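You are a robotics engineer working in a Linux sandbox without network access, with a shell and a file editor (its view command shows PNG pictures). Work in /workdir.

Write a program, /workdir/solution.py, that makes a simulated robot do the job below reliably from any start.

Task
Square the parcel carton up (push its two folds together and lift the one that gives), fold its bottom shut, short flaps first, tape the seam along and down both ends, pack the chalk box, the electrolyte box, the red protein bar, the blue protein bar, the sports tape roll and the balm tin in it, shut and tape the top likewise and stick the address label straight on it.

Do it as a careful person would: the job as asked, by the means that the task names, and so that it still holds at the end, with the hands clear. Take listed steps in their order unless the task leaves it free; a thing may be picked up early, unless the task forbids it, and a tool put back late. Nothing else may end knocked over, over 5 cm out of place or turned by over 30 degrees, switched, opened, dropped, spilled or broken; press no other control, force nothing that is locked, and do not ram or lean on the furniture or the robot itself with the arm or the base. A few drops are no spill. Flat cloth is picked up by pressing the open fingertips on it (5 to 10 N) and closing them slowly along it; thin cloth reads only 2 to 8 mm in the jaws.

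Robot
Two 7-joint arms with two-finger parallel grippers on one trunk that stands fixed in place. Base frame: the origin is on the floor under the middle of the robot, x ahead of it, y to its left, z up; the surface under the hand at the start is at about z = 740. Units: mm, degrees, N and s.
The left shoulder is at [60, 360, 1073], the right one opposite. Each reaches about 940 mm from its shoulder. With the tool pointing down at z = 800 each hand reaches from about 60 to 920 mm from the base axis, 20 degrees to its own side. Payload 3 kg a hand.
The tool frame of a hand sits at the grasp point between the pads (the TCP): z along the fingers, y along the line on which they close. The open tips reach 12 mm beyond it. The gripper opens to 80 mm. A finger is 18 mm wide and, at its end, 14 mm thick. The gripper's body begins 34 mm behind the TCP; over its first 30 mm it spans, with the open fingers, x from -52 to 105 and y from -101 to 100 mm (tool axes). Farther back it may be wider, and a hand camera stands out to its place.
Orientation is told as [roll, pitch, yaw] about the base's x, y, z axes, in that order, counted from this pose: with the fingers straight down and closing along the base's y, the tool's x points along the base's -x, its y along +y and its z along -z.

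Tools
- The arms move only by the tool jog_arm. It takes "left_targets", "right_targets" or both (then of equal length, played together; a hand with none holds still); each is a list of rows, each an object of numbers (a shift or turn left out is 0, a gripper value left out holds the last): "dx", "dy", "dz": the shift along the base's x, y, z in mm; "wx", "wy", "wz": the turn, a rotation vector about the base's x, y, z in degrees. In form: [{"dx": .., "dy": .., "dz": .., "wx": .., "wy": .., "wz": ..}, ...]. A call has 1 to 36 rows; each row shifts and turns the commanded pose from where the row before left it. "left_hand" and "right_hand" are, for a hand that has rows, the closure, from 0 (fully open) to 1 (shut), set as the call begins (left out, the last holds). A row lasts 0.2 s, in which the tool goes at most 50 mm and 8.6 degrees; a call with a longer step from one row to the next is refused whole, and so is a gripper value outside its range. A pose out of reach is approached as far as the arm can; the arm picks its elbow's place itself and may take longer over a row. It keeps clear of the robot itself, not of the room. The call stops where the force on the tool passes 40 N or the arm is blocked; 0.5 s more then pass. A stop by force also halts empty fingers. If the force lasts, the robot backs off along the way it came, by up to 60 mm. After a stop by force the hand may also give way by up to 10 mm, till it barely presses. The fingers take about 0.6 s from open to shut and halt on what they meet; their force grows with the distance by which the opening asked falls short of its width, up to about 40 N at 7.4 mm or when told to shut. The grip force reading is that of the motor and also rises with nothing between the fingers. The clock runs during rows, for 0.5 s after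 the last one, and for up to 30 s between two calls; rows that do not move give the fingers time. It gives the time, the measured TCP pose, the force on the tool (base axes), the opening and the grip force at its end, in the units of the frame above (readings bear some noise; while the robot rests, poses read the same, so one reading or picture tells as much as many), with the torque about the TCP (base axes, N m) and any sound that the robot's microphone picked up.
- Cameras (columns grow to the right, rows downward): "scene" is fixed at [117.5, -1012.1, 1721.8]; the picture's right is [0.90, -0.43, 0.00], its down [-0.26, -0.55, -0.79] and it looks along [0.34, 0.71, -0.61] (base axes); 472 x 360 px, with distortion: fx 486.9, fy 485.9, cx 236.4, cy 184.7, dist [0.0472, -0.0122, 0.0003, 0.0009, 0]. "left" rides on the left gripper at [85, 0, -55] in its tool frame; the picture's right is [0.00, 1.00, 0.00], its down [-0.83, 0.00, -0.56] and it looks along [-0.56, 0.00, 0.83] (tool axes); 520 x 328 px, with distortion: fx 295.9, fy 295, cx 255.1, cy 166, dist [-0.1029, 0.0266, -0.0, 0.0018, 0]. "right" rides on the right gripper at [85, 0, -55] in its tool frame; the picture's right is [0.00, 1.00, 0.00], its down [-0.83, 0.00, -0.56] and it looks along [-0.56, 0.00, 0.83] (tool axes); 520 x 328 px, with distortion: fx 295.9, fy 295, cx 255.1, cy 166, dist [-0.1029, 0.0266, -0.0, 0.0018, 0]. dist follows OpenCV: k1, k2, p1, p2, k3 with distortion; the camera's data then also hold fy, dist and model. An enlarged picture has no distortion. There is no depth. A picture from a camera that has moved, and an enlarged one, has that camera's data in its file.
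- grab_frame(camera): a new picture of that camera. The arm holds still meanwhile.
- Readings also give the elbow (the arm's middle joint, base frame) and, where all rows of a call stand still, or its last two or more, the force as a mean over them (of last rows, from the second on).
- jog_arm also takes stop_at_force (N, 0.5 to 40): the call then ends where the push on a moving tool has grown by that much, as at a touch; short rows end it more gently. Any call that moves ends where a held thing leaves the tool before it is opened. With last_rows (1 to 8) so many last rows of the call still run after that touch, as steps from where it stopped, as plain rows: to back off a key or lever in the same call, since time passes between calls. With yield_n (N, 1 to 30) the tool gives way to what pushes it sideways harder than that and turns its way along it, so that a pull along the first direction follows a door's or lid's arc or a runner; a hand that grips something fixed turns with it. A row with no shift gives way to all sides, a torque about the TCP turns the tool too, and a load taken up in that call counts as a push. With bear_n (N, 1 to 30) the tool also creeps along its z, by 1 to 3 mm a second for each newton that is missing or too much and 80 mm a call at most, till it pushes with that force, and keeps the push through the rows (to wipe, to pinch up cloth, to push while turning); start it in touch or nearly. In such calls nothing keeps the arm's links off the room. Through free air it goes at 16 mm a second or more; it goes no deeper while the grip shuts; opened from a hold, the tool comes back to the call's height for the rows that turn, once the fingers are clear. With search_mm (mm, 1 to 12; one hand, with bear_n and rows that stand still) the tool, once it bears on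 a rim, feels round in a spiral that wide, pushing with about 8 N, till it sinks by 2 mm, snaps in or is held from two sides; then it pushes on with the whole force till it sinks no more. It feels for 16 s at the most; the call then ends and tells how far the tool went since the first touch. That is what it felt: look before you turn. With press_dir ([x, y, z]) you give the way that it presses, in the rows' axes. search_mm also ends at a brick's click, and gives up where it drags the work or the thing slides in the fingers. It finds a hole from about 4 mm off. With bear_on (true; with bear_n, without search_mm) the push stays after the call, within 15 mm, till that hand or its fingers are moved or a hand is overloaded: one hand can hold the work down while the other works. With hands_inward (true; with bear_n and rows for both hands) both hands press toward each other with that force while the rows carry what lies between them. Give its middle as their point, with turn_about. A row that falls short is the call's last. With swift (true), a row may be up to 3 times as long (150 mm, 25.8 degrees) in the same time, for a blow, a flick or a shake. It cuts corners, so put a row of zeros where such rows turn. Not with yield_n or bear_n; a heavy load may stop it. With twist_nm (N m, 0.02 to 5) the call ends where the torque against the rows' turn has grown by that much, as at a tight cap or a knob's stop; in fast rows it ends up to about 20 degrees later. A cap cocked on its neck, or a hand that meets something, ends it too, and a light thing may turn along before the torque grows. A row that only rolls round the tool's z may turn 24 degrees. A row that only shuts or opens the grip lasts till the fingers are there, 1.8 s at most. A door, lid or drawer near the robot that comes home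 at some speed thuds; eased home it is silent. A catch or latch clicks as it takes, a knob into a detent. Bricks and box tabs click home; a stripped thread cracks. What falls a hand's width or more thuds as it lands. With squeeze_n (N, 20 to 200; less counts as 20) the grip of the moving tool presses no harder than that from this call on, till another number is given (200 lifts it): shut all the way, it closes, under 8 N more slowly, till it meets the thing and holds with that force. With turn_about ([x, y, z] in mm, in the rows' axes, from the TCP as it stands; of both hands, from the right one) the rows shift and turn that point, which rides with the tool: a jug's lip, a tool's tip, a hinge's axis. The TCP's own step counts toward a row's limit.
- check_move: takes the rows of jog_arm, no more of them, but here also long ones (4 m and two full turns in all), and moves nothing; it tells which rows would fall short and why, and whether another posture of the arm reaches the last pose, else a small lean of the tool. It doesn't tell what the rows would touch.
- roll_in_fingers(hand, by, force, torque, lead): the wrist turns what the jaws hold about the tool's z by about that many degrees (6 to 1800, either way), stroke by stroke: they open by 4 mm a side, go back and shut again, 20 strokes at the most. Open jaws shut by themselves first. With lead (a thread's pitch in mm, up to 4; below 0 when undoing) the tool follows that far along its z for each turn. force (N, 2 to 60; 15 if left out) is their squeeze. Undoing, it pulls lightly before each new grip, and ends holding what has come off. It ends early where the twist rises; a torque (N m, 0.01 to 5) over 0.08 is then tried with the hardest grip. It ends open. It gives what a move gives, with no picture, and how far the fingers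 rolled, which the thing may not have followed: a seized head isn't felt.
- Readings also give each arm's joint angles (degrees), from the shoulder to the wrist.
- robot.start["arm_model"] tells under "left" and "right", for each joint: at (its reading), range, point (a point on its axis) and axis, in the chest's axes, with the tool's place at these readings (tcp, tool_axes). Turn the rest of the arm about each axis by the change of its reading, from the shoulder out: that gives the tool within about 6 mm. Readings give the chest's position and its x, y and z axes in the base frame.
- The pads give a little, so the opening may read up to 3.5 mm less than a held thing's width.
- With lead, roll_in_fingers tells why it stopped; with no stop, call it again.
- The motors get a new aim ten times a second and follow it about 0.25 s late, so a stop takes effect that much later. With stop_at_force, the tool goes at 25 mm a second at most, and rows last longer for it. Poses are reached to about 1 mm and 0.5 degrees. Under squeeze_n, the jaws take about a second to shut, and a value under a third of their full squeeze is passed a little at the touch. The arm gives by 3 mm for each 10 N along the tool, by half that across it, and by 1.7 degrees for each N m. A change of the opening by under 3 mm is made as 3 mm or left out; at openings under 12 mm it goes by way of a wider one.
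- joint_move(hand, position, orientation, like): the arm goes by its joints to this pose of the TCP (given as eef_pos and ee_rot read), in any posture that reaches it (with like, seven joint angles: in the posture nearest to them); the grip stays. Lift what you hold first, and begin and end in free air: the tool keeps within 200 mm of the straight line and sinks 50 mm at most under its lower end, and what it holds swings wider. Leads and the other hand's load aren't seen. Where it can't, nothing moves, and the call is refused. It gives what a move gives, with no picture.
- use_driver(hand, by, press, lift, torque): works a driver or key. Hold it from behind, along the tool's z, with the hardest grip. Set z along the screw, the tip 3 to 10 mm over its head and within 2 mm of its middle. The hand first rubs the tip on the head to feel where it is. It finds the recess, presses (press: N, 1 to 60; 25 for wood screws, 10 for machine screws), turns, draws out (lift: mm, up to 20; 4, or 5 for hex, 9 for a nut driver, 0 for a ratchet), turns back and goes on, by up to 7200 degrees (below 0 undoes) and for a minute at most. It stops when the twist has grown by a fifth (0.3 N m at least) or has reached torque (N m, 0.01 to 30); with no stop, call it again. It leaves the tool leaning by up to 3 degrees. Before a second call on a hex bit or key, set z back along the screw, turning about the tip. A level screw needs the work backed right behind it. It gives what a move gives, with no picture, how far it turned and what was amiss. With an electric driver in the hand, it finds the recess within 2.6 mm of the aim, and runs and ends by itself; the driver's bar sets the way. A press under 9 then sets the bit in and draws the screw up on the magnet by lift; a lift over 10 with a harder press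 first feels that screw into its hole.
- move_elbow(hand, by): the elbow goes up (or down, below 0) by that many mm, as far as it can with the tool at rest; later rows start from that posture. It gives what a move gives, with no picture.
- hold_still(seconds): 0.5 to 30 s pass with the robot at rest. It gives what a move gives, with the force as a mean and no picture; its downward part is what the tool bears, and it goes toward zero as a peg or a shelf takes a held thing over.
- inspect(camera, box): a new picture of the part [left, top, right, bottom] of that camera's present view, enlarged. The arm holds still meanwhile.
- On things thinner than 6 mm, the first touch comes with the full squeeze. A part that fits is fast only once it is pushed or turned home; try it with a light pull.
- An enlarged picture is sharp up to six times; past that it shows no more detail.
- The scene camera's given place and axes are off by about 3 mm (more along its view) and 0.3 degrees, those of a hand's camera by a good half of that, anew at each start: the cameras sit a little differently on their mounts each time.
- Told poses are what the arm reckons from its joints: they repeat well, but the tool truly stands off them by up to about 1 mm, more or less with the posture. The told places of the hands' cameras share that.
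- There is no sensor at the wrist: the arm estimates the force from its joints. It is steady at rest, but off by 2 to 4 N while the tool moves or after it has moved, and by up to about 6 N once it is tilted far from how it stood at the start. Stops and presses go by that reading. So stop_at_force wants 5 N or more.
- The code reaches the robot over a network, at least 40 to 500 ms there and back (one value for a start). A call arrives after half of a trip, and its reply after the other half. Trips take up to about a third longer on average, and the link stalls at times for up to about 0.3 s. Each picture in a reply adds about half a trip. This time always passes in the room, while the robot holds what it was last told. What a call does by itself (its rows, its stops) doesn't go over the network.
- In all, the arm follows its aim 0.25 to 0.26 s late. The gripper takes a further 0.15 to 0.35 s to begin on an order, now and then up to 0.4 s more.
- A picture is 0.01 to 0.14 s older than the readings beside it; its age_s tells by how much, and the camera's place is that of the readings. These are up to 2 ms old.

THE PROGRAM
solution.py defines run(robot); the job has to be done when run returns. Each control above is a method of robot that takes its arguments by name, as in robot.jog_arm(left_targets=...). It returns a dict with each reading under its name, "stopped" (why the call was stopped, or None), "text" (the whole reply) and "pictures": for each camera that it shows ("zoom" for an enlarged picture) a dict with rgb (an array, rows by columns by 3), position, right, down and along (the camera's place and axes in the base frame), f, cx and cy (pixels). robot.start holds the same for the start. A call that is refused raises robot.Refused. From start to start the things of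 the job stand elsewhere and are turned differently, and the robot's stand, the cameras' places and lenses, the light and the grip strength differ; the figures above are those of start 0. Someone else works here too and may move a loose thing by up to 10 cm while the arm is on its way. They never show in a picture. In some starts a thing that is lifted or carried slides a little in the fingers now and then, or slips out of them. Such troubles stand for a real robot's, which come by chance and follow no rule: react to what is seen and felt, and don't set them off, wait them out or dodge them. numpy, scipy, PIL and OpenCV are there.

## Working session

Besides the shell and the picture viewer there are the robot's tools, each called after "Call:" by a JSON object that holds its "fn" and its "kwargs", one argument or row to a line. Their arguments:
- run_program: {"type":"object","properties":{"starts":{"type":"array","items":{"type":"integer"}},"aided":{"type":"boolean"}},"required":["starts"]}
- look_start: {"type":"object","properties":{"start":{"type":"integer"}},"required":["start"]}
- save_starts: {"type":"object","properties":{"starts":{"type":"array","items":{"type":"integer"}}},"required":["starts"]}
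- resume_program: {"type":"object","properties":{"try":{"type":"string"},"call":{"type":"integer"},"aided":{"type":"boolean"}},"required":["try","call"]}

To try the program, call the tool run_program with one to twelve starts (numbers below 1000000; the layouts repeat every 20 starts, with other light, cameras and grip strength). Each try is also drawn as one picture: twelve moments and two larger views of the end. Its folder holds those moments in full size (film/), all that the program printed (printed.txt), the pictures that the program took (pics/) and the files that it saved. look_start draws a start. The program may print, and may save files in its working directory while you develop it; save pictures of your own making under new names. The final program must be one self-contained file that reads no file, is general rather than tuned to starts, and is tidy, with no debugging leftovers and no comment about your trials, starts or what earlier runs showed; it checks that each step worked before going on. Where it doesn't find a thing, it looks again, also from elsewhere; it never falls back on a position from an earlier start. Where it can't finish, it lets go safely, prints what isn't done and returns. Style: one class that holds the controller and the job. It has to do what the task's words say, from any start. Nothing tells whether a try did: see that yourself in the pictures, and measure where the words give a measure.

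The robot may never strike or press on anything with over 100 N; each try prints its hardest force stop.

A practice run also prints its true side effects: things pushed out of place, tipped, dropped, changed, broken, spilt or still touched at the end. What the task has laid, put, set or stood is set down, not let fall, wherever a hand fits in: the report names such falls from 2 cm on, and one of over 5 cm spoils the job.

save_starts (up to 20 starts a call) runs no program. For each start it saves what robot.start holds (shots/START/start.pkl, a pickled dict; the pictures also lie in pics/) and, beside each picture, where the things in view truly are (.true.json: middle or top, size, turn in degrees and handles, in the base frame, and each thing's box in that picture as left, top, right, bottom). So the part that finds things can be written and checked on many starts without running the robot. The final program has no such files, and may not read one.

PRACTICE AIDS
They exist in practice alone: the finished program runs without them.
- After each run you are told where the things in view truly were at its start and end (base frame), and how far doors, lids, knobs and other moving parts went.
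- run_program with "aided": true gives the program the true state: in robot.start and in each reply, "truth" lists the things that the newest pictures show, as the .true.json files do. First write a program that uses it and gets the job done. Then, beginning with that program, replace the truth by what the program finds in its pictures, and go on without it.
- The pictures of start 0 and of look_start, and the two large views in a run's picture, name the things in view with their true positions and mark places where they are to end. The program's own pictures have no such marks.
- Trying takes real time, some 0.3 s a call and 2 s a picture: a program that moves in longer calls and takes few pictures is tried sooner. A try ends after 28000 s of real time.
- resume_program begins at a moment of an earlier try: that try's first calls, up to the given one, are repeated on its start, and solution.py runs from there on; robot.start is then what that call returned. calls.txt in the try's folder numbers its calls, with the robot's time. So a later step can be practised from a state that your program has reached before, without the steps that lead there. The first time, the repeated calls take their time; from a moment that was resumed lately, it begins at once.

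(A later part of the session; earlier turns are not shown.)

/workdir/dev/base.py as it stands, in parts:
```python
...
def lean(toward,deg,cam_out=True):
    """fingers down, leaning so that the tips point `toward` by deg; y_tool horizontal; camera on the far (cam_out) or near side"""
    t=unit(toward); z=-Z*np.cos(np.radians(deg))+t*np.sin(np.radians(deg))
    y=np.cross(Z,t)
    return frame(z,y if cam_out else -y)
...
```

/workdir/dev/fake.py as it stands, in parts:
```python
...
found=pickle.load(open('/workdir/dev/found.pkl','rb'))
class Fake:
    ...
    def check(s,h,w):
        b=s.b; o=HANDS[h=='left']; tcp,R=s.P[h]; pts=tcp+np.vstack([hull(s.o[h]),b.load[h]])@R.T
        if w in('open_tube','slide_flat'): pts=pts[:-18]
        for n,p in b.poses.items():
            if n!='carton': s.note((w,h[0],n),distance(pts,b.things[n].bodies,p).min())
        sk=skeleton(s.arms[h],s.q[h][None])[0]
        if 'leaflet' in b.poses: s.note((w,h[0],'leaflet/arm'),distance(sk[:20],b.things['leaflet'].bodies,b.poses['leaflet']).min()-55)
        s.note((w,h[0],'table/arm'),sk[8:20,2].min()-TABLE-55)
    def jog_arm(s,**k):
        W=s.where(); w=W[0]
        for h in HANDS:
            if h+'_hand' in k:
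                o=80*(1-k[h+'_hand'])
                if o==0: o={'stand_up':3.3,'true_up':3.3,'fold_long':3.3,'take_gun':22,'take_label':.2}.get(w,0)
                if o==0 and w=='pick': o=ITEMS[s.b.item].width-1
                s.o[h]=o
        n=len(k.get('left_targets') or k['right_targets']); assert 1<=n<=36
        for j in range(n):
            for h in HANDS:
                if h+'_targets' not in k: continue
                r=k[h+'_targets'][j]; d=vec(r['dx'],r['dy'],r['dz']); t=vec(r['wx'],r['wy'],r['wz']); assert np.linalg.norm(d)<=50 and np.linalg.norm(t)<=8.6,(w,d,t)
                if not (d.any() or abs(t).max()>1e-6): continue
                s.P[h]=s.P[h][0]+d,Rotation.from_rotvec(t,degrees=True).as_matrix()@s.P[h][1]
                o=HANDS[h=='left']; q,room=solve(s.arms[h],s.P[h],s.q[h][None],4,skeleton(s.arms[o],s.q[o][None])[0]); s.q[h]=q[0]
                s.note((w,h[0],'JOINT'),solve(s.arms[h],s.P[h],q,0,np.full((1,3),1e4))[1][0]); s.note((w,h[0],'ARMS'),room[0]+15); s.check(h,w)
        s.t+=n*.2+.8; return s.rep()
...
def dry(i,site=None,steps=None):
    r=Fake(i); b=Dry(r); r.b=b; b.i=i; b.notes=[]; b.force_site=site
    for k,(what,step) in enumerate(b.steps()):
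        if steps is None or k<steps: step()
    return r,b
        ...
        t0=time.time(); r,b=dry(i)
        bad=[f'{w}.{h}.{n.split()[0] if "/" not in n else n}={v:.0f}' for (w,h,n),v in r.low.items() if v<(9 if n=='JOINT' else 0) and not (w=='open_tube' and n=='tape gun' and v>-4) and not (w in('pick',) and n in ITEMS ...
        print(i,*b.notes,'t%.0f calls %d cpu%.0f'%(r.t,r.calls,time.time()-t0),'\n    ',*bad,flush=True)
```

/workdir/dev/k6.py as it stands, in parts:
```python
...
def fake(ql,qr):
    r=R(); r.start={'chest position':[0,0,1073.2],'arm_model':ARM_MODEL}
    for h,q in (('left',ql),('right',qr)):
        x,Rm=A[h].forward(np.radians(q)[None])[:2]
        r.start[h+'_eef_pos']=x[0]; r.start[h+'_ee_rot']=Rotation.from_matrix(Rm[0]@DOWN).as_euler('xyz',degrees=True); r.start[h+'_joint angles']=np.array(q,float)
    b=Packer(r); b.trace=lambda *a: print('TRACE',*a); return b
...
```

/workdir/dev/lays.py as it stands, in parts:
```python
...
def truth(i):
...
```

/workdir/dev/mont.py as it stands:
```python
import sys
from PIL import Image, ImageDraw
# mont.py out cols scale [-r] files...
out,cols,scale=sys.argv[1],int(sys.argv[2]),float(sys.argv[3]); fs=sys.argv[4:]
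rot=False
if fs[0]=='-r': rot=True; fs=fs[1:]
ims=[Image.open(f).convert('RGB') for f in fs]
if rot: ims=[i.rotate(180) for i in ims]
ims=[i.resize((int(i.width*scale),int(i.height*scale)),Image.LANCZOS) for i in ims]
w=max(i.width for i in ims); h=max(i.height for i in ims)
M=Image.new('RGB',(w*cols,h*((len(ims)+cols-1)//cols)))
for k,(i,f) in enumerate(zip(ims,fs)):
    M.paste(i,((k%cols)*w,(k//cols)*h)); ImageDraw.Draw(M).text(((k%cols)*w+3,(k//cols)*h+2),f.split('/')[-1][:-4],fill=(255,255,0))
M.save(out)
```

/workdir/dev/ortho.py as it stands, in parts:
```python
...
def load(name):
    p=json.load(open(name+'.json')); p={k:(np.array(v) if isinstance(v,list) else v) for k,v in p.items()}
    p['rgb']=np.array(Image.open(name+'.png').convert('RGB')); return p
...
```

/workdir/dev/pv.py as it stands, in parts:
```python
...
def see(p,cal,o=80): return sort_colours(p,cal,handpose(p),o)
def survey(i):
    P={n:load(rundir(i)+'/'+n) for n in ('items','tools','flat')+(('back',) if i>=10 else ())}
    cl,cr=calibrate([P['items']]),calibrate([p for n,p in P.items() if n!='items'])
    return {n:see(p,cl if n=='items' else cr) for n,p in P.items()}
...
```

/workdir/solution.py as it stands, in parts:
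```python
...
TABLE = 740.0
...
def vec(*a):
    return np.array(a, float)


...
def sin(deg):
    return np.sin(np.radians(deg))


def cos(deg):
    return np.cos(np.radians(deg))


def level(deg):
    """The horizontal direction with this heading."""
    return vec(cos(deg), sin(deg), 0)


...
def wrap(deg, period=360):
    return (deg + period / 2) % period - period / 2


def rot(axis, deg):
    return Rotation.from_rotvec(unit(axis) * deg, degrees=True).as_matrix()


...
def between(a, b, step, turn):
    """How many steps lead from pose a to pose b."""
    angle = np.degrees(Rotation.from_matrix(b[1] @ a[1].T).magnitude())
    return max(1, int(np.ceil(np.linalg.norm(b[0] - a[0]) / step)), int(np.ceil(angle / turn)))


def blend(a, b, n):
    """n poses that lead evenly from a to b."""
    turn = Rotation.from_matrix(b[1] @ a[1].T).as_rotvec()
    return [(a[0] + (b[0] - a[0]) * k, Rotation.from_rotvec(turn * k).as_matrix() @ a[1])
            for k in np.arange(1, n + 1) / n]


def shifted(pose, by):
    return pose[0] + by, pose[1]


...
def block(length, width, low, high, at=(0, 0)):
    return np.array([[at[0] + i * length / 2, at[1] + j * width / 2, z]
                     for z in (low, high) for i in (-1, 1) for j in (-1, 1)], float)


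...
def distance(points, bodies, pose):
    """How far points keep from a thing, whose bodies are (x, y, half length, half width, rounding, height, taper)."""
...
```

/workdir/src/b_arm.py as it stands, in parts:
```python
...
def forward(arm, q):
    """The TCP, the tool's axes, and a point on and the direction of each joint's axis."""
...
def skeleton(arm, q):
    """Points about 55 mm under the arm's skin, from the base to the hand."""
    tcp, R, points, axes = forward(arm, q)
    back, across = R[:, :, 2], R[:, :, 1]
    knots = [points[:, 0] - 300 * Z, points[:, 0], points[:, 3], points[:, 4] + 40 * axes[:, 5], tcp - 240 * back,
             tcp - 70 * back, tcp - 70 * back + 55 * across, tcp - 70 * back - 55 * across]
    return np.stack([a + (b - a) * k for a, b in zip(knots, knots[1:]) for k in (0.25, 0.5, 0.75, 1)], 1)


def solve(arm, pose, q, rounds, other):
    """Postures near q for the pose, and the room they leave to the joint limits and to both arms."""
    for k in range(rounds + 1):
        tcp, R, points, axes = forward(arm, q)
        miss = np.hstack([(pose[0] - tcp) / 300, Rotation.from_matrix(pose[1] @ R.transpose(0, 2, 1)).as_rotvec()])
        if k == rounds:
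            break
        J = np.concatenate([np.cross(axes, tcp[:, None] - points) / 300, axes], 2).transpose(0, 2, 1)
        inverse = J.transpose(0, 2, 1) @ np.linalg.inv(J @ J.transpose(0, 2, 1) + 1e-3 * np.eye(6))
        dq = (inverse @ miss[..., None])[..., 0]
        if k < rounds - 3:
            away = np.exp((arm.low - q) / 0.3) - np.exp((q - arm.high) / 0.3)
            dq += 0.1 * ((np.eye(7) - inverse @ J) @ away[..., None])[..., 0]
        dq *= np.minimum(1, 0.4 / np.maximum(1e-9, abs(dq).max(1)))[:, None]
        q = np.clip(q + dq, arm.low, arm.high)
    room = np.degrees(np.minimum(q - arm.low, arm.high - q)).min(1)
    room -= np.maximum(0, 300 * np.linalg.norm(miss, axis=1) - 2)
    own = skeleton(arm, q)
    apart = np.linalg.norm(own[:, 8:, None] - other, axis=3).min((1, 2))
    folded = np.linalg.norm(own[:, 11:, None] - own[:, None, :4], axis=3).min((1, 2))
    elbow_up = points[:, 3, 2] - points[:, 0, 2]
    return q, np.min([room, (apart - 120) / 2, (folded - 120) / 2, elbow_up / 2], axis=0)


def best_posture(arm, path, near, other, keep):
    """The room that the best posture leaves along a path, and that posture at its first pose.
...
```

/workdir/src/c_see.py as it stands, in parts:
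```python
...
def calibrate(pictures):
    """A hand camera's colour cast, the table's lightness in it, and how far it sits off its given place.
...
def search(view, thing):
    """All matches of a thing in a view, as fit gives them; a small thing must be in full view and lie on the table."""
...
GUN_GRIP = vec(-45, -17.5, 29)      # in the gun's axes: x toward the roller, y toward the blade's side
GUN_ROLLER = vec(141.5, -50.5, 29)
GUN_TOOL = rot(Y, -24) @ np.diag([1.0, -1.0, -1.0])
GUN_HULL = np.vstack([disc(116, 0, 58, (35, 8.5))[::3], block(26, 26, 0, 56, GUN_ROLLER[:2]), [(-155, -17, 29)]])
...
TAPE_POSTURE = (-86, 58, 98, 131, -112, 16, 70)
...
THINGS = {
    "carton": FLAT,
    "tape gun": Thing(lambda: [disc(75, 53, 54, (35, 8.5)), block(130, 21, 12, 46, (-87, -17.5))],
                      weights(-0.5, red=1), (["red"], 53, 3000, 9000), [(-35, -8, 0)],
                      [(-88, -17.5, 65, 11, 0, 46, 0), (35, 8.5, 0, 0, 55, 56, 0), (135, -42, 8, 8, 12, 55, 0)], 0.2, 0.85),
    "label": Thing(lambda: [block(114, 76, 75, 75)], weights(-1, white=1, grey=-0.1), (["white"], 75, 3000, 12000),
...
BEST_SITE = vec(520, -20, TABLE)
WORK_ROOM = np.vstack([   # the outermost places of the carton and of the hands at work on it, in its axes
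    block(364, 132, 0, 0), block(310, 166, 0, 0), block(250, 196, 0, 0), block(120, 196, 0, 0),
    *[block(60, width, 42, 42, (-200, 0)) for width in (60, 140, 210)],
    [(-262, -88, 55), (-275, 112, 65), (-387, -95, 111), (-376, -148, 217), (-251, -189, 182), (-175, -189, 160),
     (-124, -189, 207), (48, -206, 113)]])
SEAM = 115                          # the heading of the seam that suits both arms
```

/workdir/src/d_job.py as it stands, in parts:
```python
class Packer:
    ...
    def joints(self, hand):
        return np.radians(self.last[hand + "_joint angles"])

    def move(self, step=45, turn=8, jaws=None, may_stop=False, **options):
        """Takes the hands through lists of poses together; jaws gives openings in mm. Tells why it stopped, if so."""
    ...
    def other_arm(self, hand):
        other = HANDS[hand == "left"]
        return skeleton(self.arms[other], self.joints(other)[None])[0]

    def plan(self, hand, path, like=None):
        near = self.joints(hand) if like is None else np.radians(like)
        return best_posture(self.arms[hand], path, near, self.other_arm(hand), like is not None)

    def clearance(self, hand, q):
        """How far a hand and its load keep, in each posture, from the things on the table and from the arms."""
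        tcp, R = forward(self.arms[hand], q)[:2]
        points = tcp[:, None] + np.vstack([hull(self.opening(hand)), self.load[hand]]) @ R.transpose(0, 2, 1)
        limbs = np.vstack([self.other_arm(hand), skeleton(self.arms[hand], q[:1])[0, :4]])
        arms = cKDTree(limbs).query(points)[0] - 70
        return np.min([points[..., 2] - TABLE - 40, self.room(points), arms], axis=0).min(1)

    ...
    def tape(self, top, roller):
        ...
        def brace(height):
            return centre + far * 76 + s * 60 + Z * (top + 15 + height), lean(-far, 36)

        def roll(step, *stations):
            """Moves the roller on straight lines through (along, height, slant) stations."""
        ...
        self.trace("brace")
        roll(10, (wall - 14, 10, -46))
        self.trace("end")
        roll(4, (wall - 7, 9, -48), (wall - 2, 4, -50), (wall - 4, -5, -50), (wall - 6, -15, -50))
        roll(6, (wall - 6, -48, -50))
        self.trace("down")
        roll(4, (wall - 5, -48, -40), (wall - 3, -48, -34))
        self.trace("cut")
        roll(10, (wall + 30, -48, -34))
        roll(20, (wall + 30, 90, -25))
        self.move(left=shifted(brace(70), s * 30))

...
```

```bash
cd /workdir && cat dev/sitemap.py && cat > /tmp/k1.py <<'EOF'
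exec(open('/workdir/dev/fake.py').read().split("if __name__")[0])
r=Fake(0); A=r.arms
far_=np.full((1,3),1e4)
roller=(GUN_ROLLER-GUN_GRIP)@GUN_TOOL
def gun(c,top,along,height,slant,seam=SEAM):
    s=level(seam); u, v = s * sin(slant) - Z * cos(slant), -s * cos(slant) - Z * sin(slant)
    tool = np.column_stack([u, v, np.cross(u, v)]) @ GUN_TOOL
    return c + s * along + Z * (top + height) - tool @ roller, tool
for top in (189,105):
  for x in (490,535,585):
    out=[]
    for y in (-60,0,60):
        c=vec(x,y,TABLE); o=[]
        for sl in (12,25,40,50):
            path=[gun(c,top,-175,-48,sl),gun(c,top,-135,-48,sl),gun(c,top,-135,0,sl)]
            room,q=best_posture(A['right'],path,np.radians(TAPE_POSTURE),far_,True); o.append('%3.0f'%room)
        out.append(' '.join(o))
    print(top,x,' | '.join(out),np.degrees(q).round())
EOF
python3 /tmp/k1.py
```

```text
import sys; args=sys.argv[1:]
exec(open('/workdir/dev/fake.py').read().split("if __name__")[0])
ITEMS_=dict(ITEMS)
for x in map(int,args):
    for y in (-120,-70,-20,30,80,130):
        r,b=dry(0,(x,y))
        bad=[f'{w}.{h}={v:.0f}' for (w,h,n),v in r.low.items() if n=='JOINT' and v<12 and w not in('pick','take_gun','take_label')]
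        print(x,y,*bad,*[n for n in b.notes[1:]],flush=True)
189 490  27  21   9  10 |  25  19  -1 -19 |  23  19  -7 -28 [ -79.   92.   76.  126. -134.    6.   88.]
189 535  28  22  15   6 |  26  21   2 -19 |  24  19  -4 -24 [ -72.   89.   75.  117. -128.    2.   85.]
189 585  29  24  19   1 |  28  22   5   4 |  26  21   0 -19 [ -64.   85.   72.  107. -116.   -4.   78.]
105 490  12  -6 -21 -19 |  10 -10 -34 -41 |   8 -10 -36 -39 [ -78.   99.   69.  120. -144.    3.   87.]
105 535  13  -4 -18  -6 |  12  -7 -30 -40 |  10  -8 -35 -39 [ -71.   99.   70.  111. -137.   -0.   83.]
105 585  15  -0  -6   2 |  15  -4 -26 -31 |  12  -5 -31 -37 [ -63.   96.   68.  102. -122.   -5.   74.]
```

```bash
cd /workdir && python3 - <<'EOF'
import cv2,glob,numpy as np
fs=sorted(glob.glob('runs/081_start22/t0*.png'))[:16]
for f in fs:
    im=cv2.imread(f).astype(int); m=(im[...,2]>110)&(im[...,2]>2.2*im[...,1])&(im[...,2]>2*im[...,0])
    n,l,st,c=cv2.connectedComponentsWithStats(m.astype(np.uint8))
    k=np.argsort(-st[1:,4])[:2]+1
    print(f.split('/')[-1],[(c[i].round().tolist(),int(st[i,4])) for i in k])
EOF
cat runs/081_start22/printed.txt | tail -5
```

```text
t012_site.png [([303.0, 247.0], 663), ([271.0, 292.0], 496)]
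t016_pressed.png [([270.0, 292.0], 482), ([308.0, 247.0], 366)]
t017_slid.png [([271.0, 292.0], 487), ([306.0, 248.0], 465)]
t019_open.png [([271.0, 292.0], 501), ([308.0, 249.0], 332)]
t020_back.png [([265.0, 297.0], 329)]
t024_open.png [([279.0, 302.0], 495), ([98.0, 183.0], 1)]
t025_back.png [([293.0, 330.0], 174)]
t029_left.png [([304.0, 316.0], 530), ([29.0, 24.0], 36)]
t030_turned.png [([326.0, 262.0], 794), ([304.0, 315.0], 572)]
t031_stands.png [([326.0, 262.0], 794), ([305.0, 315.0], 567)]
t034_pinched.png [([326.0, 262.0], 733), ([304.0, 315.0], 575)]
t035_square.png [([326.0, 262.0], 749), ([304.0, 315.0], 576)]
t040_short.png [([326.0, 262.0], 738), ([304.0, 315.0], 547)]
t041_shortoff.png [([326.0, 262.0], 725), ([304.0, 315.0], 573)]
t044_hold.png [([304.0, 316.0], 489)]
t045_f1.png [([305.0, 314.0], 408), ([320.0, 267.0], 254)]
Could not tape the bottom: stopped (right hand): the force on the tool passed its limit at 46 N (the readings are from after the stop); the commanded pose is now the measured one. Not done: tape the bottom, turn the carton over, pack the chalk box, pack the electrolyte box, pack the red protein bar, pack the blue protein bar, pack the sports tape roll, pack the balm tin, fold the top shut, tape the top, stick the label on.
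```

```bash
cd /workdir/runs/081_start22 && python3 - <<'EOF'
import cv2,numpy as np
ims=[cv2.resize(cv2.imread(f)[90:350,130:430],None,fx=1.3,fy=1.3) for f in ('t019_open.png','t020_back.png','t024_open.png','t025_back.png')]
cv2.imwrite('/tmp/m.png',np.hstack(ims))
EOF
```

```text
(no output)
```

View /tmp/m.png

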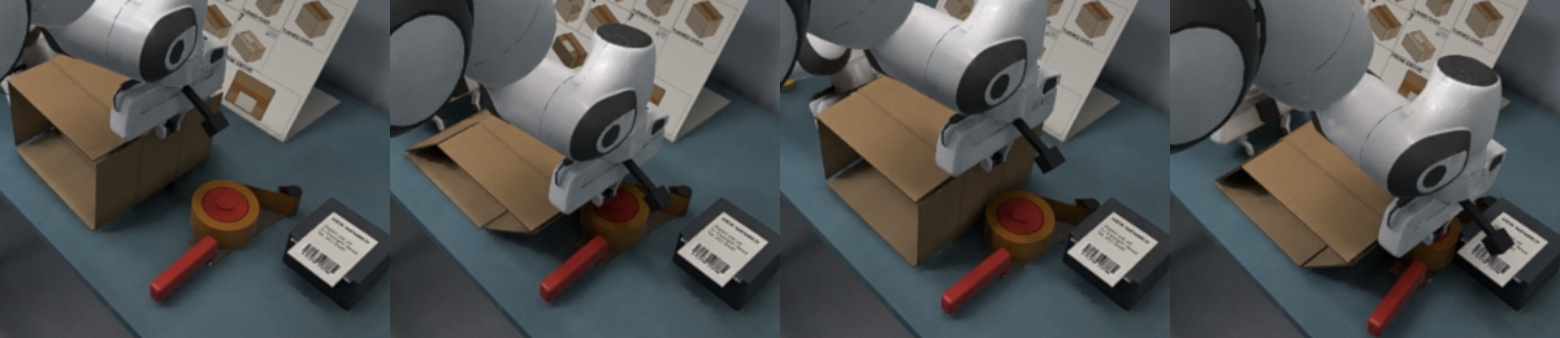

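```bash
cd /workdir
cat > /tmp/k2.py <<'EOF'
exec(open('/workdir/dev/fake.py').read().split("if __name__")[0])
r=Fake(0); A=r.arms
far_=np.full((1,3),1e4)
roller=(GUN_ROLLER-GUN_GRIP)@GUN_TOOL
def gun(c,top,along,height,slant,seam):
    s=level(seam); u, v = s * sin(slant) - Z * cos(slant), -s * cos(slant) - Z * sin(slant)
    tool = np.column_stack([u, v, np.cross(u, v)]) @ GUN_TOOL
    return c + s * along + Z * (top + height) - tool @ roller, tool
def housing(arm,q):
    t,R,p,a=forward(arm,q); return np.stack([p[:,1]+k*65*a[:,1] for k in(-1,0,1)],1)
def gap(ql,qr):
    sr=skeleton(A['right'],qr[None])[0]; sl=skeleton(A['left'],ql[None])[0]; h=housing(A['left'],ql[None])[0]
    return np.linalg.norm(sr[8:,None]-h,axis=2).min(),np.linalg.norm(sr[8:,None]-sl[4:],axis=2).min()
print('seen fails',gap(np.radians([-31,41,61,106,-7,75,-123]),np.radians([17,34,68,112,-110,86,70])),gap(np.radians([-28,46,58,96,-10,80,-124]),np.radians([29,33,50,104,-109,78,70])))
for seam in (115,122):
 for like in ((-30, 42, 65, 105, -3, 68, -116),(-75,55,90,110,0,70,-110),(-100,70,100,110,0,60,-110)):
  print(seam,like)
  for top in (189,105):
   out=[]
   for x,y in ((490,-40),(490,10),(490,60),(535,-20),(535,30),(535,80),(585,0)):
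        c=vec(x,y,TABLE); s=level(seam); far=level(seam-90)
        br=(c + far * 76 + s * 60 + Z * (top + 7), lean(-far, 36))
        ql,rl=solve(A['left'],br,np.radians([like]),12,far_)
        path=[gun(c,top,*p,seam) for p in ((-135,-48,12),(-135,12,12),(0,12,0),(135,12,-48),(135,-48,-50),(145,-48,-30),(165,-48,-34),(165,60,-25))]
        q=np.radians([TAPE_POSTURE]); q,_=solve(A['right'],path[0],q,30,far_); g=[1e3,1e3]; rr=1e3
        for a,b in zip(path,path[1:]):
            for p in blend(a,b,between(a,b,30,8)):
                q,ro=solve(A['right'],p,q,6,far_); rr=min(rr,ro[0])
                if a is not path[0] and a is not path[1]: g=np.minimum(g,gap(ql[0],q[0]))
        out.append('%3.0f/%3.0f l%2.0f r%2.0f'%(*g,rl[0],rr))
   print('  ',top,' | '.join(out),np.degrees(ql[0]).round())
EOF
python3 /tmp/k2.py
```

```text
seen fails (np.float64(133.97813876176951), np.float64(169.77035931659603)) (np.float64(140.6760411094648), np.float64(160.71914862048968))
115 (-30, 42, 65, 105, -3, 68, -116)
   189 149/180 l55 r25 | 105/164 l58 r26 |  67/124 l60 r24 | 159/159 l51 r29 | 124/144 l54 r28 | 101/124 l56 r27 | 189/128 l46 r31 [ -19.   53.   53.   82.  -11.   85. -123.]
   105 155/191 l49 r17 | 112/174 l51 r14 |  74/134 l53 r13 | 166/167 l45 r17 | 132/156 l47 r15 | 108/131 l49 r14 | 196/138 l41 r19 [ -16.   58.   48.   83.  -13.   78. -125.]
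115 (-75, 55, 90, 110, 0, 70, -110)
   189 149/196 l48 r25 | 106/173 l49 r26 |  67/132 l49 r24 | 157/174 l44 r29 | 122/162 l45 r28 |  97/129 l46 r27 | 186/141 l40 r31 [ -23.   59.   62.   81.  -20.   87. -118.]
   105 155/202 l43 r17 | 111/179 l44 r14 |  72/139 l44 r13 | 164/178 l39 r17 | 129/167 l41 r15 | 103/135 l41 r14 | 192/148 l35 r19 [ -21.   64.   56.   82.  -22.   80. -120.]
115 (-100, 70, 100, 110, 0, 60, -110)
   189 149/200 l46 r25 | 106/174 l46 r26 |  67/134 l46 r24 | 157/177 l43 r29 | 121/165 l43 r28 |  96/130 l43 r27 | 185/145 l38 r31 [ -25.   61.   65.   81.  -22.   88. -116.]
   105 155/206 l41 r17 | 111/180 l41 r14 |  72/141 l40 r13 | 163/182 l37 r17 | 128/171 l37 r15 | 102/136 l37 r14 | 191/151 l33 r19 [ -22.   66.   59.   82.  -25.   81. -119.]
122 (-30, 42, 65, 105, -3, 68, -116)
   189 183/209 l58 r19 | 138/191 l59 r28 |  93/164 l57 r28 | 179/190 l54 r29 | 136/173 l57 r32 |  98/154 l59 r31 | 194/167 l50 r34 [ -24.   49.   55.   90.   -8.   78. -118.]
   105 187/221 l51 r20 | 141/207 l53 r19 |  96/174 l56 r16 | 185/199 l48 r20 | 143/186 l50 r20 | 105/162 l52 r18 | 201/173 l44 r21 [ -20.   55.   49.   91.  -11.   71. -121.]
122 (-75, 55, 90, 110, 0, 70, -110)
   189 185/224 l51 r19 | 141/213 l51 r28 |  97/174 l51 r28 | 179/206 l47 r29 | 137/193 l48 r32 |  98/162 l48 r31 | 192/181 l43 r34 [ -28.   56.   63.   89.  -17.   80. -113.]
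   105 188/224 l46 r20 | 143/220 l46 r19 |  99/181 l47 r16 | 185/211 l42 r20 | 142/198 l43 r20 | 104/168 l44 r18 | 199/184 l38 r21 [ -25.   61.   57.   90.  -20.   73. -115.]
122 (-100, 70, 100, 110, 0, 60, -110)
   189 186/224 l49 r19 | 141/215 l49 r28 |  98/176 l48 r28 | 179/210 l45 r29 | 137/198 l45 r32 |  98/164 l45 r31 | 192/184 l41 r34 [ -29.   58.   65.   89.  -19.   80. -111.]
   105 189/224 l43 r20 | 144/222 l43 r19 | 100/183 l43 r16 | 185/215 l39 r20 | 142/204 l40 r20 | 104/170 l39 r18 | 198/189 l35 r21 [ -27.   64.   60.   90.  -23.   74. -114.]
```

```bash
cd /workdir && python3 - <<'EOF'
import re
p='src/b_arm.py'; s=open(p).read()
s=s.replace('''    """Points about 55 mm under the arm's skin, from the base to the hand."""''','''    """Points about 55 mm under the arm's skin, from the base to the hand; the first six stay by the base."""''')
s=s.replace('''    return np.stack([a + (b - a) * k for a, b in zip(knots, knots[1:]) for k in (0.25, 0.5, 0.75, 1)], 1)''','''    shoulder = [points[:, 0] + k * axes[:, 1] for k in (-88, 88)]
    return np.stack(shoulder + [a + (b - a) * k for a, b in zip(knots, knots[1:]) for k in (0.25, 0.5, 0.75, 1)], 1)''')
s=s.replace("own[:, 8:, None] - other","own[:, 10:, None] - other").replace("own[:, 11:, None] - own[:, None, :4]","own[:, 13:, None] - own[:, None, 2:6]")
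open(p,'w').write(s)
p='src/d_job.py'; s=open(p).read()
s=s.replace("skeleton(self.arms[hand], q[:1])[0, :4]])","skeleton(self.arms[hand], q[:1])[0, 2:6]])")
s=s.replace('''        near = self.joints(hand) if like is None else np.radians(like)
        return best_posture(self.arms[hand], path, near, self.other_arm(hand), like is not None)''','''        if like is None:
            return best_posture(self.arms[hand], path, self.joints(hand), self.other_arm(hand), False)
        return best_posture(self.arms[hand], path, np.radians(like), self.other_arm(hand)[2:6], True)''')
s=s.replace('''        roll(10, (wall + 30, -48, -34))
        roll(20, (wall + 30, 90, -25))
        self.move(left=shifted(brace(70), s * 30))''','''        roll(10, (wall + 12, -48, -36), (wall + 12, 30, -36))
        roll(25, (wall - 20, 70, -30), (-80, 80, 5))
        self.move(left=shifted(brace(70), s * 30))''')
open(p,'w').write(s)
p='dev/fake.py'; s=open(p).read()
s=s.replace("sk[:20]","sk[:22]").replace("sk[8:20,2]","sk[10:22,2]").replace("room[0]+15)","room[0] if room[0]<solve(s.arms[h],s.P[h],q,0,np.full((1,3),1e4))[1][0] else 99)").replace("v<(9 if n=='JOINT' else 0)","v<(9 if n=='JOINT' else 2 if n=='ARMS' else 0)")
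open(p,'w').write(s)
EOF
cat > dev/sitemap.py <<'EOF'
import sys; args=sys.argv[1:]
exec(open('/workdir/dev/fake.py').read().split("if __name__")[0])
SEAM=int(args[0])
for x in map(int,args[1:]):
    for y in (-90,-40,10,60):
        r,b=dry(0,(x,y))
        bad=[f'{w}.{h}{"" if n=="JOINT" else "A"}={v:.0f}' for (w,h,n),v in r.low.items() if (n=='JOINT' and v<11 or n=='ARMS' and v<3) and w not in('pick','take_gun','take_label')]
        print(SEAM,x,y,*bad,*[n for n in b.notes[1:]],flush=True)
EOF
export OMP_NUM_THREADS=1; (python3 dev/sitemap.py 115 480 530 585 > /tmp/s1.txt &  python3 dev/sitemap.py 123 480 530 585 > /tmp/s2.txt; wait; python3 dev/sitemap.py 131 480 530 585 > /tmp/s3.txt); cat /tmp/s1.txt /tmp/s2.txt /tmp/s3.txt
```

```text
115 480 -90 stand_up.lA=-1 fold_long.lA=2 fold_long.rA=-4 tape.r=11
115 480 -40 fold_short.l=10 fold_long.lA=2 fold_long.rA=-4 tape.r=-8 tape.rA=2
115 480 10 fold_short.l=7 fold_long.lA=2 fold_long.rA=-4 tape.r=9 tape.rA=-20
115 480 60 fold_short.l=6 fold_long.lA=2 fold_long.rA=-4 tape.r=7 tape.rA=-39 stick_label.l=6
115 530 -90 fold_long.lA=2 fold_long.rA=-4
115 530 -40 fold_long.lA=2 fold_long.rA=-4 tape.r=11
115 530 10 fold_long.lA=2 fold_long.rA=-4 tape.r=11 tape.rA=-2
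115 530 60 fold_long.lA=2 fold_long.rA=-4 tape.r=9 tape.rA=-15
115 585 -90 fold_long.lA=2 fold_long.rA=-4
115 585 -40 fold_long.lA=2 fold_long.rA=-4
115 585 10 fold_long.lA=2 fold_long.rA=-4
115 585 60 fold_long.lA=2 fold_long.r=8 fold_long.rA=-4 tape.rA=1
123 480 -90 stand_up.lA=-5 fold_long.lA=2 fold_long.rA=-4 tape.r=8
123 480 -40 fold_short.l=3 fold_long.lA=2 fold_long.rA=-4 tape.r=10 tip_over.l=8
123 480 10 fold_short.l=-1 fold_long.lA=2 fold_long.rA=-4 tape.rA=0 tip_over.l=5 stick_label.l=10
123 480 60 fold_short.l=-45 fold_long.lA=2 fold_long.rA=-4 tape.rA=-22 tape.l=11 tip_over.l=4 stick_label.l=3
123 530 -90 fold_long.lA=2 fold_long.rA=-4
123 530 -40 fold_long.lA=2 fold_long.rA=-4
123 530 10 fold_short.l=10 fold_long.lA=2 fold_long.rA=-4
123 530 60 fold_short.l=8 fold_long.lA=2 fold_long.rA=-4 tape.rA=-14
123 585 -90 fold_long.lA=2 fold_long.r=8 fold_long.rA=-4 tip_over.r=2
123 585 -40 fold_long.lA=2 fold_long.r=3 fold_long.rA=-4 tip_over.r=4
123 585 10 fold_long.lA=2 fold_long.r=-14 fold_long.rA=-4 tip_over.r=2
123 585 60 fold_long.lA=2 fold_long.r=-287 fold_long.rA=-4 tip_over.r=-5
131 480 -90 fold_short.l=-40 fold_long.lA=2 fold_long.rA=-4 tape.r=-163
131 480 -40 fold_short.l=6 fold_long.lA=2 fold_long.rA=-4 tape.r=10 tip_over.l=5 stick_label.l=10
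131 480 10 fold_short.l=3 fold_long.lA=2 fold_long.rA=-4 tip_over.l=-24 stick_label.l=-140
131 480 60 fold_short.l=-3 fold_long.lA=2 fold_long.rA=-4 tape.rA=-4 tape.l=9 tip_over.l=-54 stick_label.l=3
131 530 -90 fold_long.lA=2 fold_long.rA=-4 tape.r=-130
131 530 -40 fold_short.l=11 fold_long.lA=2 fold_long.rA=-4 tape.r=-33
131 530 10 fold_short.l=5 fold_long.lA=2 fold_long.rA=-4 tip_over.l=8
131 530 60 fold_short.l=0 fold_long.lA=2 fold_long.r=0 fold_long.rA=-4 tip_over.l=6 tip_over.r=5 stick_label.l=10
131 585 -90 fold_long.lA=-38 fold_long.r=-528 fold_long.rA=-4 tape.r=-49 tip_over.r=-58
131 585 -40 fold_long.lA=-6 fold_long.r=-533 fold_long.rA=-4 tape.r=-134 tip_over.r=-57
131 585 10 fold_long.lA=2 fold_long.r=-316 fold_long.rA=-4 tip_over.r=-61
131 585 60 fold_long.lA=2 fold_long.r=-58 fold_long.rA=-4 tip_over.r=-57
```

```bash
cd /workdir && cat > /tmp/k3.py <<'EOF'
exec(open('/workdir/dev/fake.py').read().split("if __name__")[0])
sites=np.array([(x,y,TABLE) for x in range(460,600,5) for y in range(-130,70,5)])
x,y=sites.T[:2]
for i in range(20):
    F=found[i]; P={'tape gun':vec(*F['gun']),'label':vec(*F['label']),'leaflet':vec(*F['leaflet'])}
    out=[]
    for seam,lim in ((115,-42+.9*(x-480)),(121,-10+.5*(x-480))):
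        pts=sites[:,None]+WORK_ROOM@rot(Z,seam).T
        R={n:distance(pts,THINGS[n].bodies,p) for n,p in P.items()}
        own=distance(sites[:,None]+np.vstack([block(260,w,0,0) for w in (190,100,0)]+[block(130,190,0,0)])@rot(Z,seam).T,THINGS['tape gun'].bodies,P['tape gun']).min(1)
        room=np.min([r.min(1) for r in R.values()],0)
        sc=room.clip(None,15)+3*(lim-y).clip(None,0)+3*(x-F['edge']-145).clip(None,0)+3*(x-475).clip(None,0)-0.002*((sites-BEST_SITE)**2).sum(1)
        k=np.argmax(sc); out.append('%s lf%3d gun%3d(%d) fd%3d'%(sites[k,:2].astype(int),R['leaflet'][k].min(),R['tape gun'][k].min(),own[k],R['label'][k].min()))
    print(i,' | '.join(out))
EOF
python3 /tmp/k3.py
```

```text
0 [555  25] lf130 gun 17(98) fd124 | [540  20] lf117 gun 17(91) fd148
1 [535   5] lf 73 gun 16(161) fd193 | [520   5] lf 60 gun 16(159) fd201
2 [580  -5] lf106 gun 16(115) fd 94 | [580  -5] lf 77 gun  9(110) fd118
3 [520 -20] lf 52 gun 19(136) fd125 | [510 -15] lf 41 gun 15(140) fd154
4 [545  10] lf  4 gun  5(94) fd120 | [530   0] lf  5 gun  4(81) fd113
5 [585 -20] lf103 gun 40(165) fd135 | [585 -20] lf 72 gun 40(161) fd137
6 [510 -20] lf-10 gun -6(63) fd 89 | [485 -10] lf  0 gun  1(71) fd102
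7 [520 -15] lf-14 gun-14(15) fd 40 | [510 -20] lf-11 gun-14(6) fd 40
8 [585 -20] lf103 gun 19(129) fd 79 | [585 -20] lf 72 gun 19(128) fd108
9 [535 -35] lf-11 gun-10(9) fd 26 | [490  -5] lf -4 gun -8(27) fd 59
10 [530 -20] lf119 gun 27(149) fd129 | [530   0] lf 91 gun 15(158) fd172
11 [520 -20] lf 87 gun 59(205) fd236 | [520 -20] lf 65 gun 62(199) fd229
12 [585 -15] lf 96 gun 19(116) fd 84 | [585 -15] lf 70 gun 15(116) fd124
13 [510 -20] lf-10 gun-14(73) fd 94 | [490  -5] lf -4 gun-10(89) fd112
14 [525 -15] lf 83 gun-14(19) fd 25 | [520 -20] lf 64 gun-14(12) fd 15
15 [535 -20] lf137 gun 52(183) fd128 | [535 -20] lf110 gun 53(183) fd138
16 [545  10] lf  4 gun  3(94) fd120 | [530   0] lf  5 gun  2(81) fd113
17 [545  15] lf 16 gun 10(111) fd121 | [535  10] lf 11 gun  9(106) fd132
18 [535 -20] lf 86 gun-14(44) fd138 | [535 -20] lf 58 gun-14(45) fd159
19 [500 -30] lf 20 gun 14(114) fd 86 | [485 -20] lf  9 gun  9(124) fd126
```

```bash
cd /workdir && cat > /tmp/k2.py <<'EOF'
exec(open('/workdir/dev/fake.py').read().split("if __name__")[0])
r=Fake(0); A=r.arms
far_=np.full((1,3),1e4)
roller=(GUN_ROLLER-GUN_GRIP)@GUN_TOOL
HULL=(GUN_HULL-GUN_GRIP)@GUN_TOOL
def gun(c,top,along,height,slant,seam):
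    s=level(seam); u, v = s * sin(slant) - Z * cos(slant), -s * cos(slant) - Z * sin(slant)
    tool = np.column_stack([u, v, np.cross(u, v)]) @ GUN_TOOL
    return c + s * along + Z * (top + height) - tool @ roller, tool
rng=np.random.default_rng(0)
for seam in (117,):
  for top in (189,105):
   for x,y in ((480,10),(480,50),(480,90),(530,50),(530,90)):
        c=vec(x,y,TABLE); s=level(seam); far=level(seam-90)
        path=[gun(c,top,*p,seam) for p in ((-135,-48,12),(-135,12,12),(0,12,0),(135,12,-48),(135,-48,-50),(138,-48,-34),(147,-48,-36),(147,30,-36))]
        q=np.radians([TAPE_POSTURE]); q,_=solve(A['right'],path[0],q,30,far_); S=[]; G=[]
        for a,b in zip(path,path[1:]):
            for p in blend(a,b,between(a,b,30,8)):
                q,ro=solve(A['right'],p,q,6,far_)
                if a is not path[0] and a is not path[1]: S.append(skeleton(A['right'],q)[0][10:]); G.append(p[0]+HULL@p[1].T)
        S=np.vstack(S); G=np.vstack(G)
        br=(c + far * 76 + s * 60 + Z * (top + 7), lean(-far, 36))
        ql,rl=solve(A['left'],br,rng.uniform(.7*A['left'].low,.7*A['left'].high,(300,7)),25,far_)
        ql=ql[rl>8]; rl=rl[rl>8]; sk=skeleton(A['left'],ql)
        d=np.linalg.norm(sk[:,:,None]-S,axis=3).min(2); g=np.linalg.norm(sk[:,:22,None]-G,axis=3).min((1,2))
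        k=np.argmax(d[:,:22].min(1)); 
        print(top,x,y,'best',np.degrees(ql[k]).round(),'house %.0f centre %.0f upper %.0f fore %.0f gun %.0f room %.0f'%(d[k,:2].min(),d[k,5],d[k,6:10].min(),d[k,10:22].min(),g[k],rl[k]),'| q1 range %.0f..%.0f'%(np.degrees(ql[:,0]).min(),np.degrees(ql[:,0]).max()))
EOF
python3 /tmp/k2.py
```

```text
189 480 10 best [  19.   20.    2.  111.   26.   75. -145.] house 125 centre 172 upper 139 fore 124 gun 56 room 63 | q1 range -116..144
189 480 50 best [  20.   19.   -3.  114.   26.   77. -149.] house 110 centre 137 upper 107 fore 110 gun 54 room 60 | q1 range -110..142
189 480 90 best [   2.   17.   12.  116.   20.   76. -149.] house 80 centre 106 upper 81 fore 109 gun 55 room 58 | q1 range -113..144
189 530 50 best [  -3.   28.   22.  103.   15.   78. -141.] house 123 centre 169 upper 120 fore 118 gun 48 room 68 | q1 range -122..149
189 530 90 best [ -17.   28.   32.  105.    9.   78. -141.] house 101 centre 146 upper 101 fore 117 gun 48 room 68 | q1 range -121..141
105 480 10 best [  21.   29.    1.  112.   28.   67. -149.] house 134 centre 178 upper 155 fore 139 gun 85 room 60 | q1 range -112..153
105 480 50 best [  28.   28.  -11.  114.   32.   70. -155.] house 127 centre 143 upper 120 fore 124 gun 77 room 54 | q1 range -115..150
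105 480 90 best [  13.   26.    1.  117.   24.   68. -154.] house 98 centre 112 upper 97 fore 128 gun 80 room 55 | q1 range -118..147
105 530 50 best [   0.   35.   18.  104.   15.   70. -144.] house 132 centre 175 upper 143 fore 135 gun 71 room 64 | q1 range -120..152
105 530 90 best [  -6.   34.   20.  106.   12.   70. -146.] house 119 centre 151 upper 118 fore 129 gun 73 room 63 | q1 range -127..149
```

```bash
cd /workdir && cat runs/081_start34/log.txt | head -14 | cut -c1-120; ls runs/081_start34/pics | head -20 | tr '\n' ' '; cat runs/081_start28/log.txt | tail -8 | cut -c1-200; python3 dev/mont.py /tmp/m.png 3 0.8 $(ls runs/081_start34/pics/*left.png runs/081_start34/pics/*right.png| sort | sed -n '3,8p')
```

```text
== find the things step 0 #0 t0
2   see FLAT q1.00 [511, 46, -74] err -1.6 -0.3 0.7 
3   see tape gun q0.97 [613, -199, -6] err 0.5 0.9 -0.7 
4   see leaflet q1.00 [916, 96, -3]  
5   see label q0.98 [562, -397, 19] err 0.2 0.2 -0.5 
6   see balm tin q0.91 [541, 521, 0] err -1.4 0.9 -24.0 
7   see sports tape roll q0.81 [431, 575, 0] err -2.5 0.6 14.1 
8   see blue protein bar q0.88 [532, 366, -64] err -0.8 -2.9 0.2 
9   see red protein bar q0.94 [733, 460, 39] err -5.0 -1.1 0.2 
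10   see electrolyte box q0.94 [709, 190, 168] err 0.9 0.8 -0.2 
11   see chalk box q0.67 [313, -443, 82] err -69.1 -876.6 29.9 FAIL
12   see chalk box q0.16 [599, -165, 7] err 216.9 -599.3 -44.8 FAIL
Traceback (most recent call last):
  File "solution.py", line 1411, in run
000_left.json 000_left.png 000_right.json 000_right.png 000_scene.json 000_scene.png 002_left.json 002_left.png 003_right.json 003_right.png 006_left.json 006_left.png 007_right.json 007_right.png 009_left.json 009_left.png 010_right.json 010_right.png 011_left.json 011_left.png 36   see LYING q0.99 [457, -365, -117, 33] 147 33 
GIVE UP run:519 open_up:796 Trouble('it does not stay open')
37 trouble #145 t329 [492, -298, 742] -117.0 0 ktf=-1 kw=147 lw=33 L [-1,0,2] o64 m48 R [-2,-1,-1] o6 m48
38 trouble #146 t329 [492, -298, 742] -117.0 0 ktf=-1 kw=147 lw=33 L [-1,0,2] o64 m48 R [-2,-1,-1] o6 m48
left [ 475.  280. 1232.] [ 11. -29.  -4. 126.  11.  76. -65.]
39 trouble #147 t329 [492, -298, 742] -117.0 0 ktf=-1 kw=147 lw=33 L [-1,0,2] o64 m48 R [-2,-1,-1] o6 m48
right [ 476. -322. 1232.] [ 11. -29.  -9. 126.   9.  78. -69.]
end t346 cpu 10
```

View /tmp/m.png

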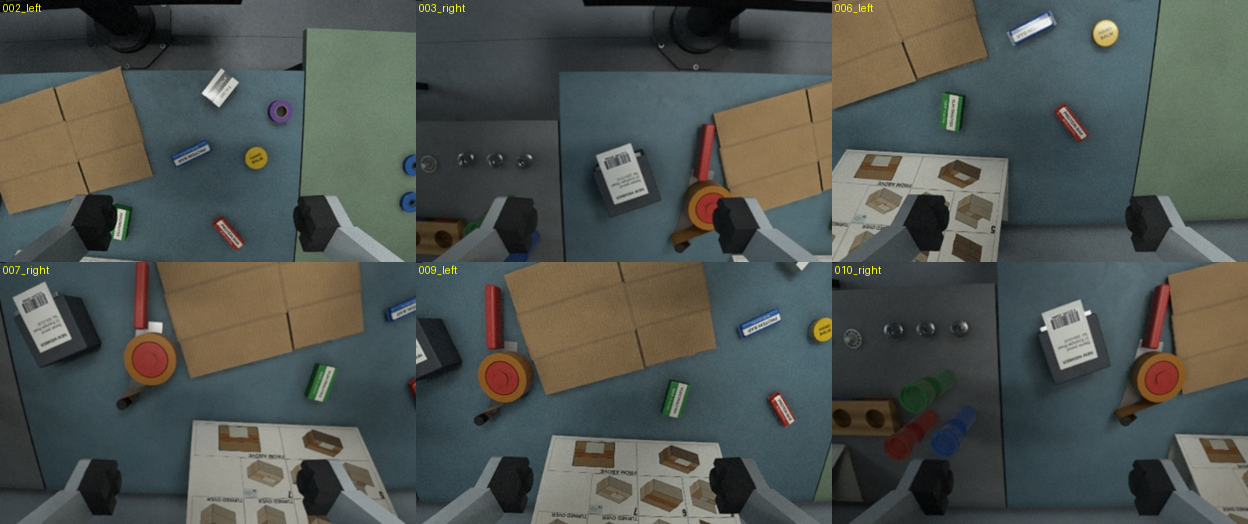

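```bash
cd /workdir && cat dev/pv.py; ls runs/077_start34 runs/060_start20 | tr '\n' ' '; ls -d runs/07[89]* runs/08* | tr '\n' ' '; cat runs/081_start34/pics/002_left.json | head -c 600; ls runs/081_start34/pics/*true* 2>/dev/null | head -3
```

```text
import sys,time,glob; sys.path.insert(0,'/workdir/dev')
for f in sorted(glob.glob('/workdir/src/[a-c]_*.py')): exec(open(f).read())
import lays
from lays import truth, rundir
from ortho import load
PAL=dict(table=(60,90,110),grey=(128,128,128),card=(190,140,90),red=(255,0,0),green=(0,200,0),blue=(0,0,255),purple=(170,0,220),yellow=(255,255,0),orange=(255,130,0),white=(255,255,255),black=(0,0,0),hidden=(255,170,200))
def paint(view,*fits):
    im=np.array([PAL[c] for c in COLOURS],np.uint8)[view.colour]
    for parts,pose in fits:
        w,c=silhouette(view,parts,pose); m=(c>127).astype(np.uint8); e=m-cv2.erode(m,np.ones((3,3))); im[w][e>0]=(0,255,255)
    return im[...,::-1].copy()
def handpose(p):
    R=np.column_stack([p['right'],p['down'],p['along']])@np.array([[0,1,0],[-0.8290,0,-0.5592],[-0.5592,0,0.8290]]); return p['position']-R@CAMERA,R
def see(p,cal,o=80): return sort_colours(p,cal,handpose(p),o)
def survey(i):
    P={n:load(rundir(i)+'/'+n) for n in ('items','tools','flat')+(('back',) if i>=10 else ())}
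    cl,cr=calibrate([P['items']]),calibrate([p for n,p in P.items() if n!='items'])
    return {n:see(p,cl if n=='items' else cr) for n,p in P.items()}
def grid(ims,cols,out='/tmp/m.png',scale=1):
    ims=list(ims)+[ims[0]*0]*(-len(ims)%cols)
    M=np.vstack([np.hstack(ims[k:k+cols]) for k in range(0,len(ims),cols)])
    cv2.imwrite(out,cv2.resize(M,None,fx=scale,fy=scale,interpolation=cv2.INTER_AREA))
runs/060_start20: calls.txt film film.png flat.json flat.png items.json items.png pics printed.txt scene.json scene.png solution.py tools.json tools.png truth.json  runs/077_start34: back.json back.png calls.txt film film.png flat.json flat.png items.json items.png pics printed.txt scene.json scene.png solution.py tools.json tools.png truth.json runs/078_start20 runs/078_start21 runs/078_start22 runs/078_start24 runs/079_start20 runs/079_start24 runs/080_start24 runs/081_start20 runs/081_start22 runs/081_start24 runs/081_start28 runs/081_start34 runs/081_start37 {"position": [416.7, 400.2, 1296.3], "right": [0.0008, 1.0, -0.0005], "down": [0.9933, -0.0007, 0.1152], "along": [0.1152, -0.0006, -0.9933], "f": 295.9, "cx": 255.1, "cy": 166.0, "fy": 295.0, "dist": [-0.1029, 0.0266, -0.0, 0.0018, 0], "model": "radial", "age_s": 0.096}
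```

```bash
cd /workdir && cat > dev/t_item.py <<'EOF'
import sys; exec(open('/workdir/dev/pv.py').read())
import pickle,os
def views():
    out=[]
    for i in range(20): out.append((i,'a',[survey(i)['items']]))
    for d in sorted(glob.glob('/workdir/runs/08[1-9]_start*')):
        fs=sorted(glob.glob(d+'/pics/0[0-1][0-9]_left.png'))[1:4]
        if len(fs)<3: continue
        P=[load(f[:-4]) for f in fs]; cal=calibrate(P); out.append((int(d.split('start')[1])%20,d[-11:],[see(p,cal) for p in P]))
    return out
V=views()
def test(name,thing):
    res=[]
    for i,tag,vs in V:
        t=truth(i)[name]; m=[x for v in vs for x in search(v,thing)]
        good=[(q,p) for q,p in m if np.linalg.norm(p[:2]-t['centre'][:2])<15]; bad=[q for q,p in m if np.linalg.norm(p[:2]-t['centre'][:2])>=15]
        q,p=max(good,key=lambda x:x[0],default=(0,np.zeros(3)))
        res.append('%d:%.2f/%.2f(%.0f,%.0f)'%(i,q,max(bad,default=0),np.linalg.norm(p[:2]-t['centre'][:2]) if q else 99,wrap(p[2]-t['yaw'],90)))
    print(*res)
if __name__=='__main__':
    T=THINGS['chalk box']
    test('chalk box',T)
    for g,b in ((1,0),(0.4,0)):
        print(g,b); test('chalk box',T._replace(weights={**T.weights,'grey':g,'black':b},patch=(['white'],17,250,12000)))
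EOF
OMP_NUM_THREADS=1 python3 dev/t_item.py
```

```text
0:0.93/0.35(4,1) 1:0.92/0.28(4,-1) 2:0.93/0.28(2,-1) 3:0.94/0.54(2,-1) 4:0.94/0.87(2,0) 5:0.94/0.33(3,-0) 6:0.00/0.30(99,-20) 7:0.91/0.47(2,1) 8:0.93/0.28(4,-1) 9:0.94/0.55(3,0) 10:0.00/0.29(99,21) 11:0.92/0.27(4,-1) 12:0.94/0.40(2,-0) 13:0.97/0.80(2,1) 14:0.00/0.87(99,38) 15:0.00/0.32(99,-10) 16:0.96/0.85(4,-0) 17:0.94/0.30(3,-2) 18:0.92/0.30(2,1) 19:0.93/0.44(4,-1) 0:0.94/0.75(3,2) 2:0.94/0.42(3,-2) 4:0.92/0.63(2,-1) 8:0.97/0.59(4,-1) 14:0.00/0.62(99,38) 17:0.93/0.51(1,-1)
1 0
0:0.93/0.35(4,1) 1:0.92/0.28(4,0) 2:0.93/0.28(2,-2) 3:0.94/0.55(2,0) 4:0.94/0.87(2,1) 5:0.94/0.33(3,-1) 6:0.80/0.87(1,2) 7:0.91/0.47(1,1) 8:0.93/0.28(4,-1) 9:0.94/0.55(3,1) 10:0.00/0.29(99,21) 11:0.92/0.27(4,1) 12:0.94/0.40(2,-1) 13:0.97/0.80(2,1) 14:0.80/0.87(5,0) 15:0.00/0.32(99,-10) 16:0.96/0.81(4,-1) 17:0.94/0.30(3,-2) 18:0.92/0.30(2,-0) 19:0.93/0.44(3,0) 0:0.94/0.74(3,1) 2:0.94/0.71(3,-2) 4:0.92/0.44(2,-1) 8:0.97/0.81(4,-0) 14:0.84/0.54(3,0) 17:0.93/0.35(1,-1)
0.4 0
0:0.89/0.33(4,2) 1:0.91/0.27(4,0) 2:0.90/0.28(2,-1) 3:0.90/0.42(3,-1) 4:0.90/0.86(2,1) 5:0.91/0.31(3,-0) 6:0.74/0.60(1,3) 7:0.90/0.47(2,1) 8:0.89/0.28(3,0) 9:0.90/0.54(3,1) 10:0.00/0.28(99,21) 11:0.88/0.26(4,-1) 12:0.90/0.39(2,0) 13:0.96/0.86(2,-0) 14:0.86/0.87(5,0) 15:0.00/0.32(99,-10) 16:0.94/0.68(4,-0) 17:0.90/0.26(4,0) 18:0.88/0.30(2,2) 19:0.89/0.43(4,0) 0:0.91/0.75(3,2) 2:0.91/0.71(2,-2) 4:0.87/0.48(2,-0) 8:0.97/0.84(4,-1) 14:0.90/0.53(3,0) 17:0.88/0.35(1,-0)
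```

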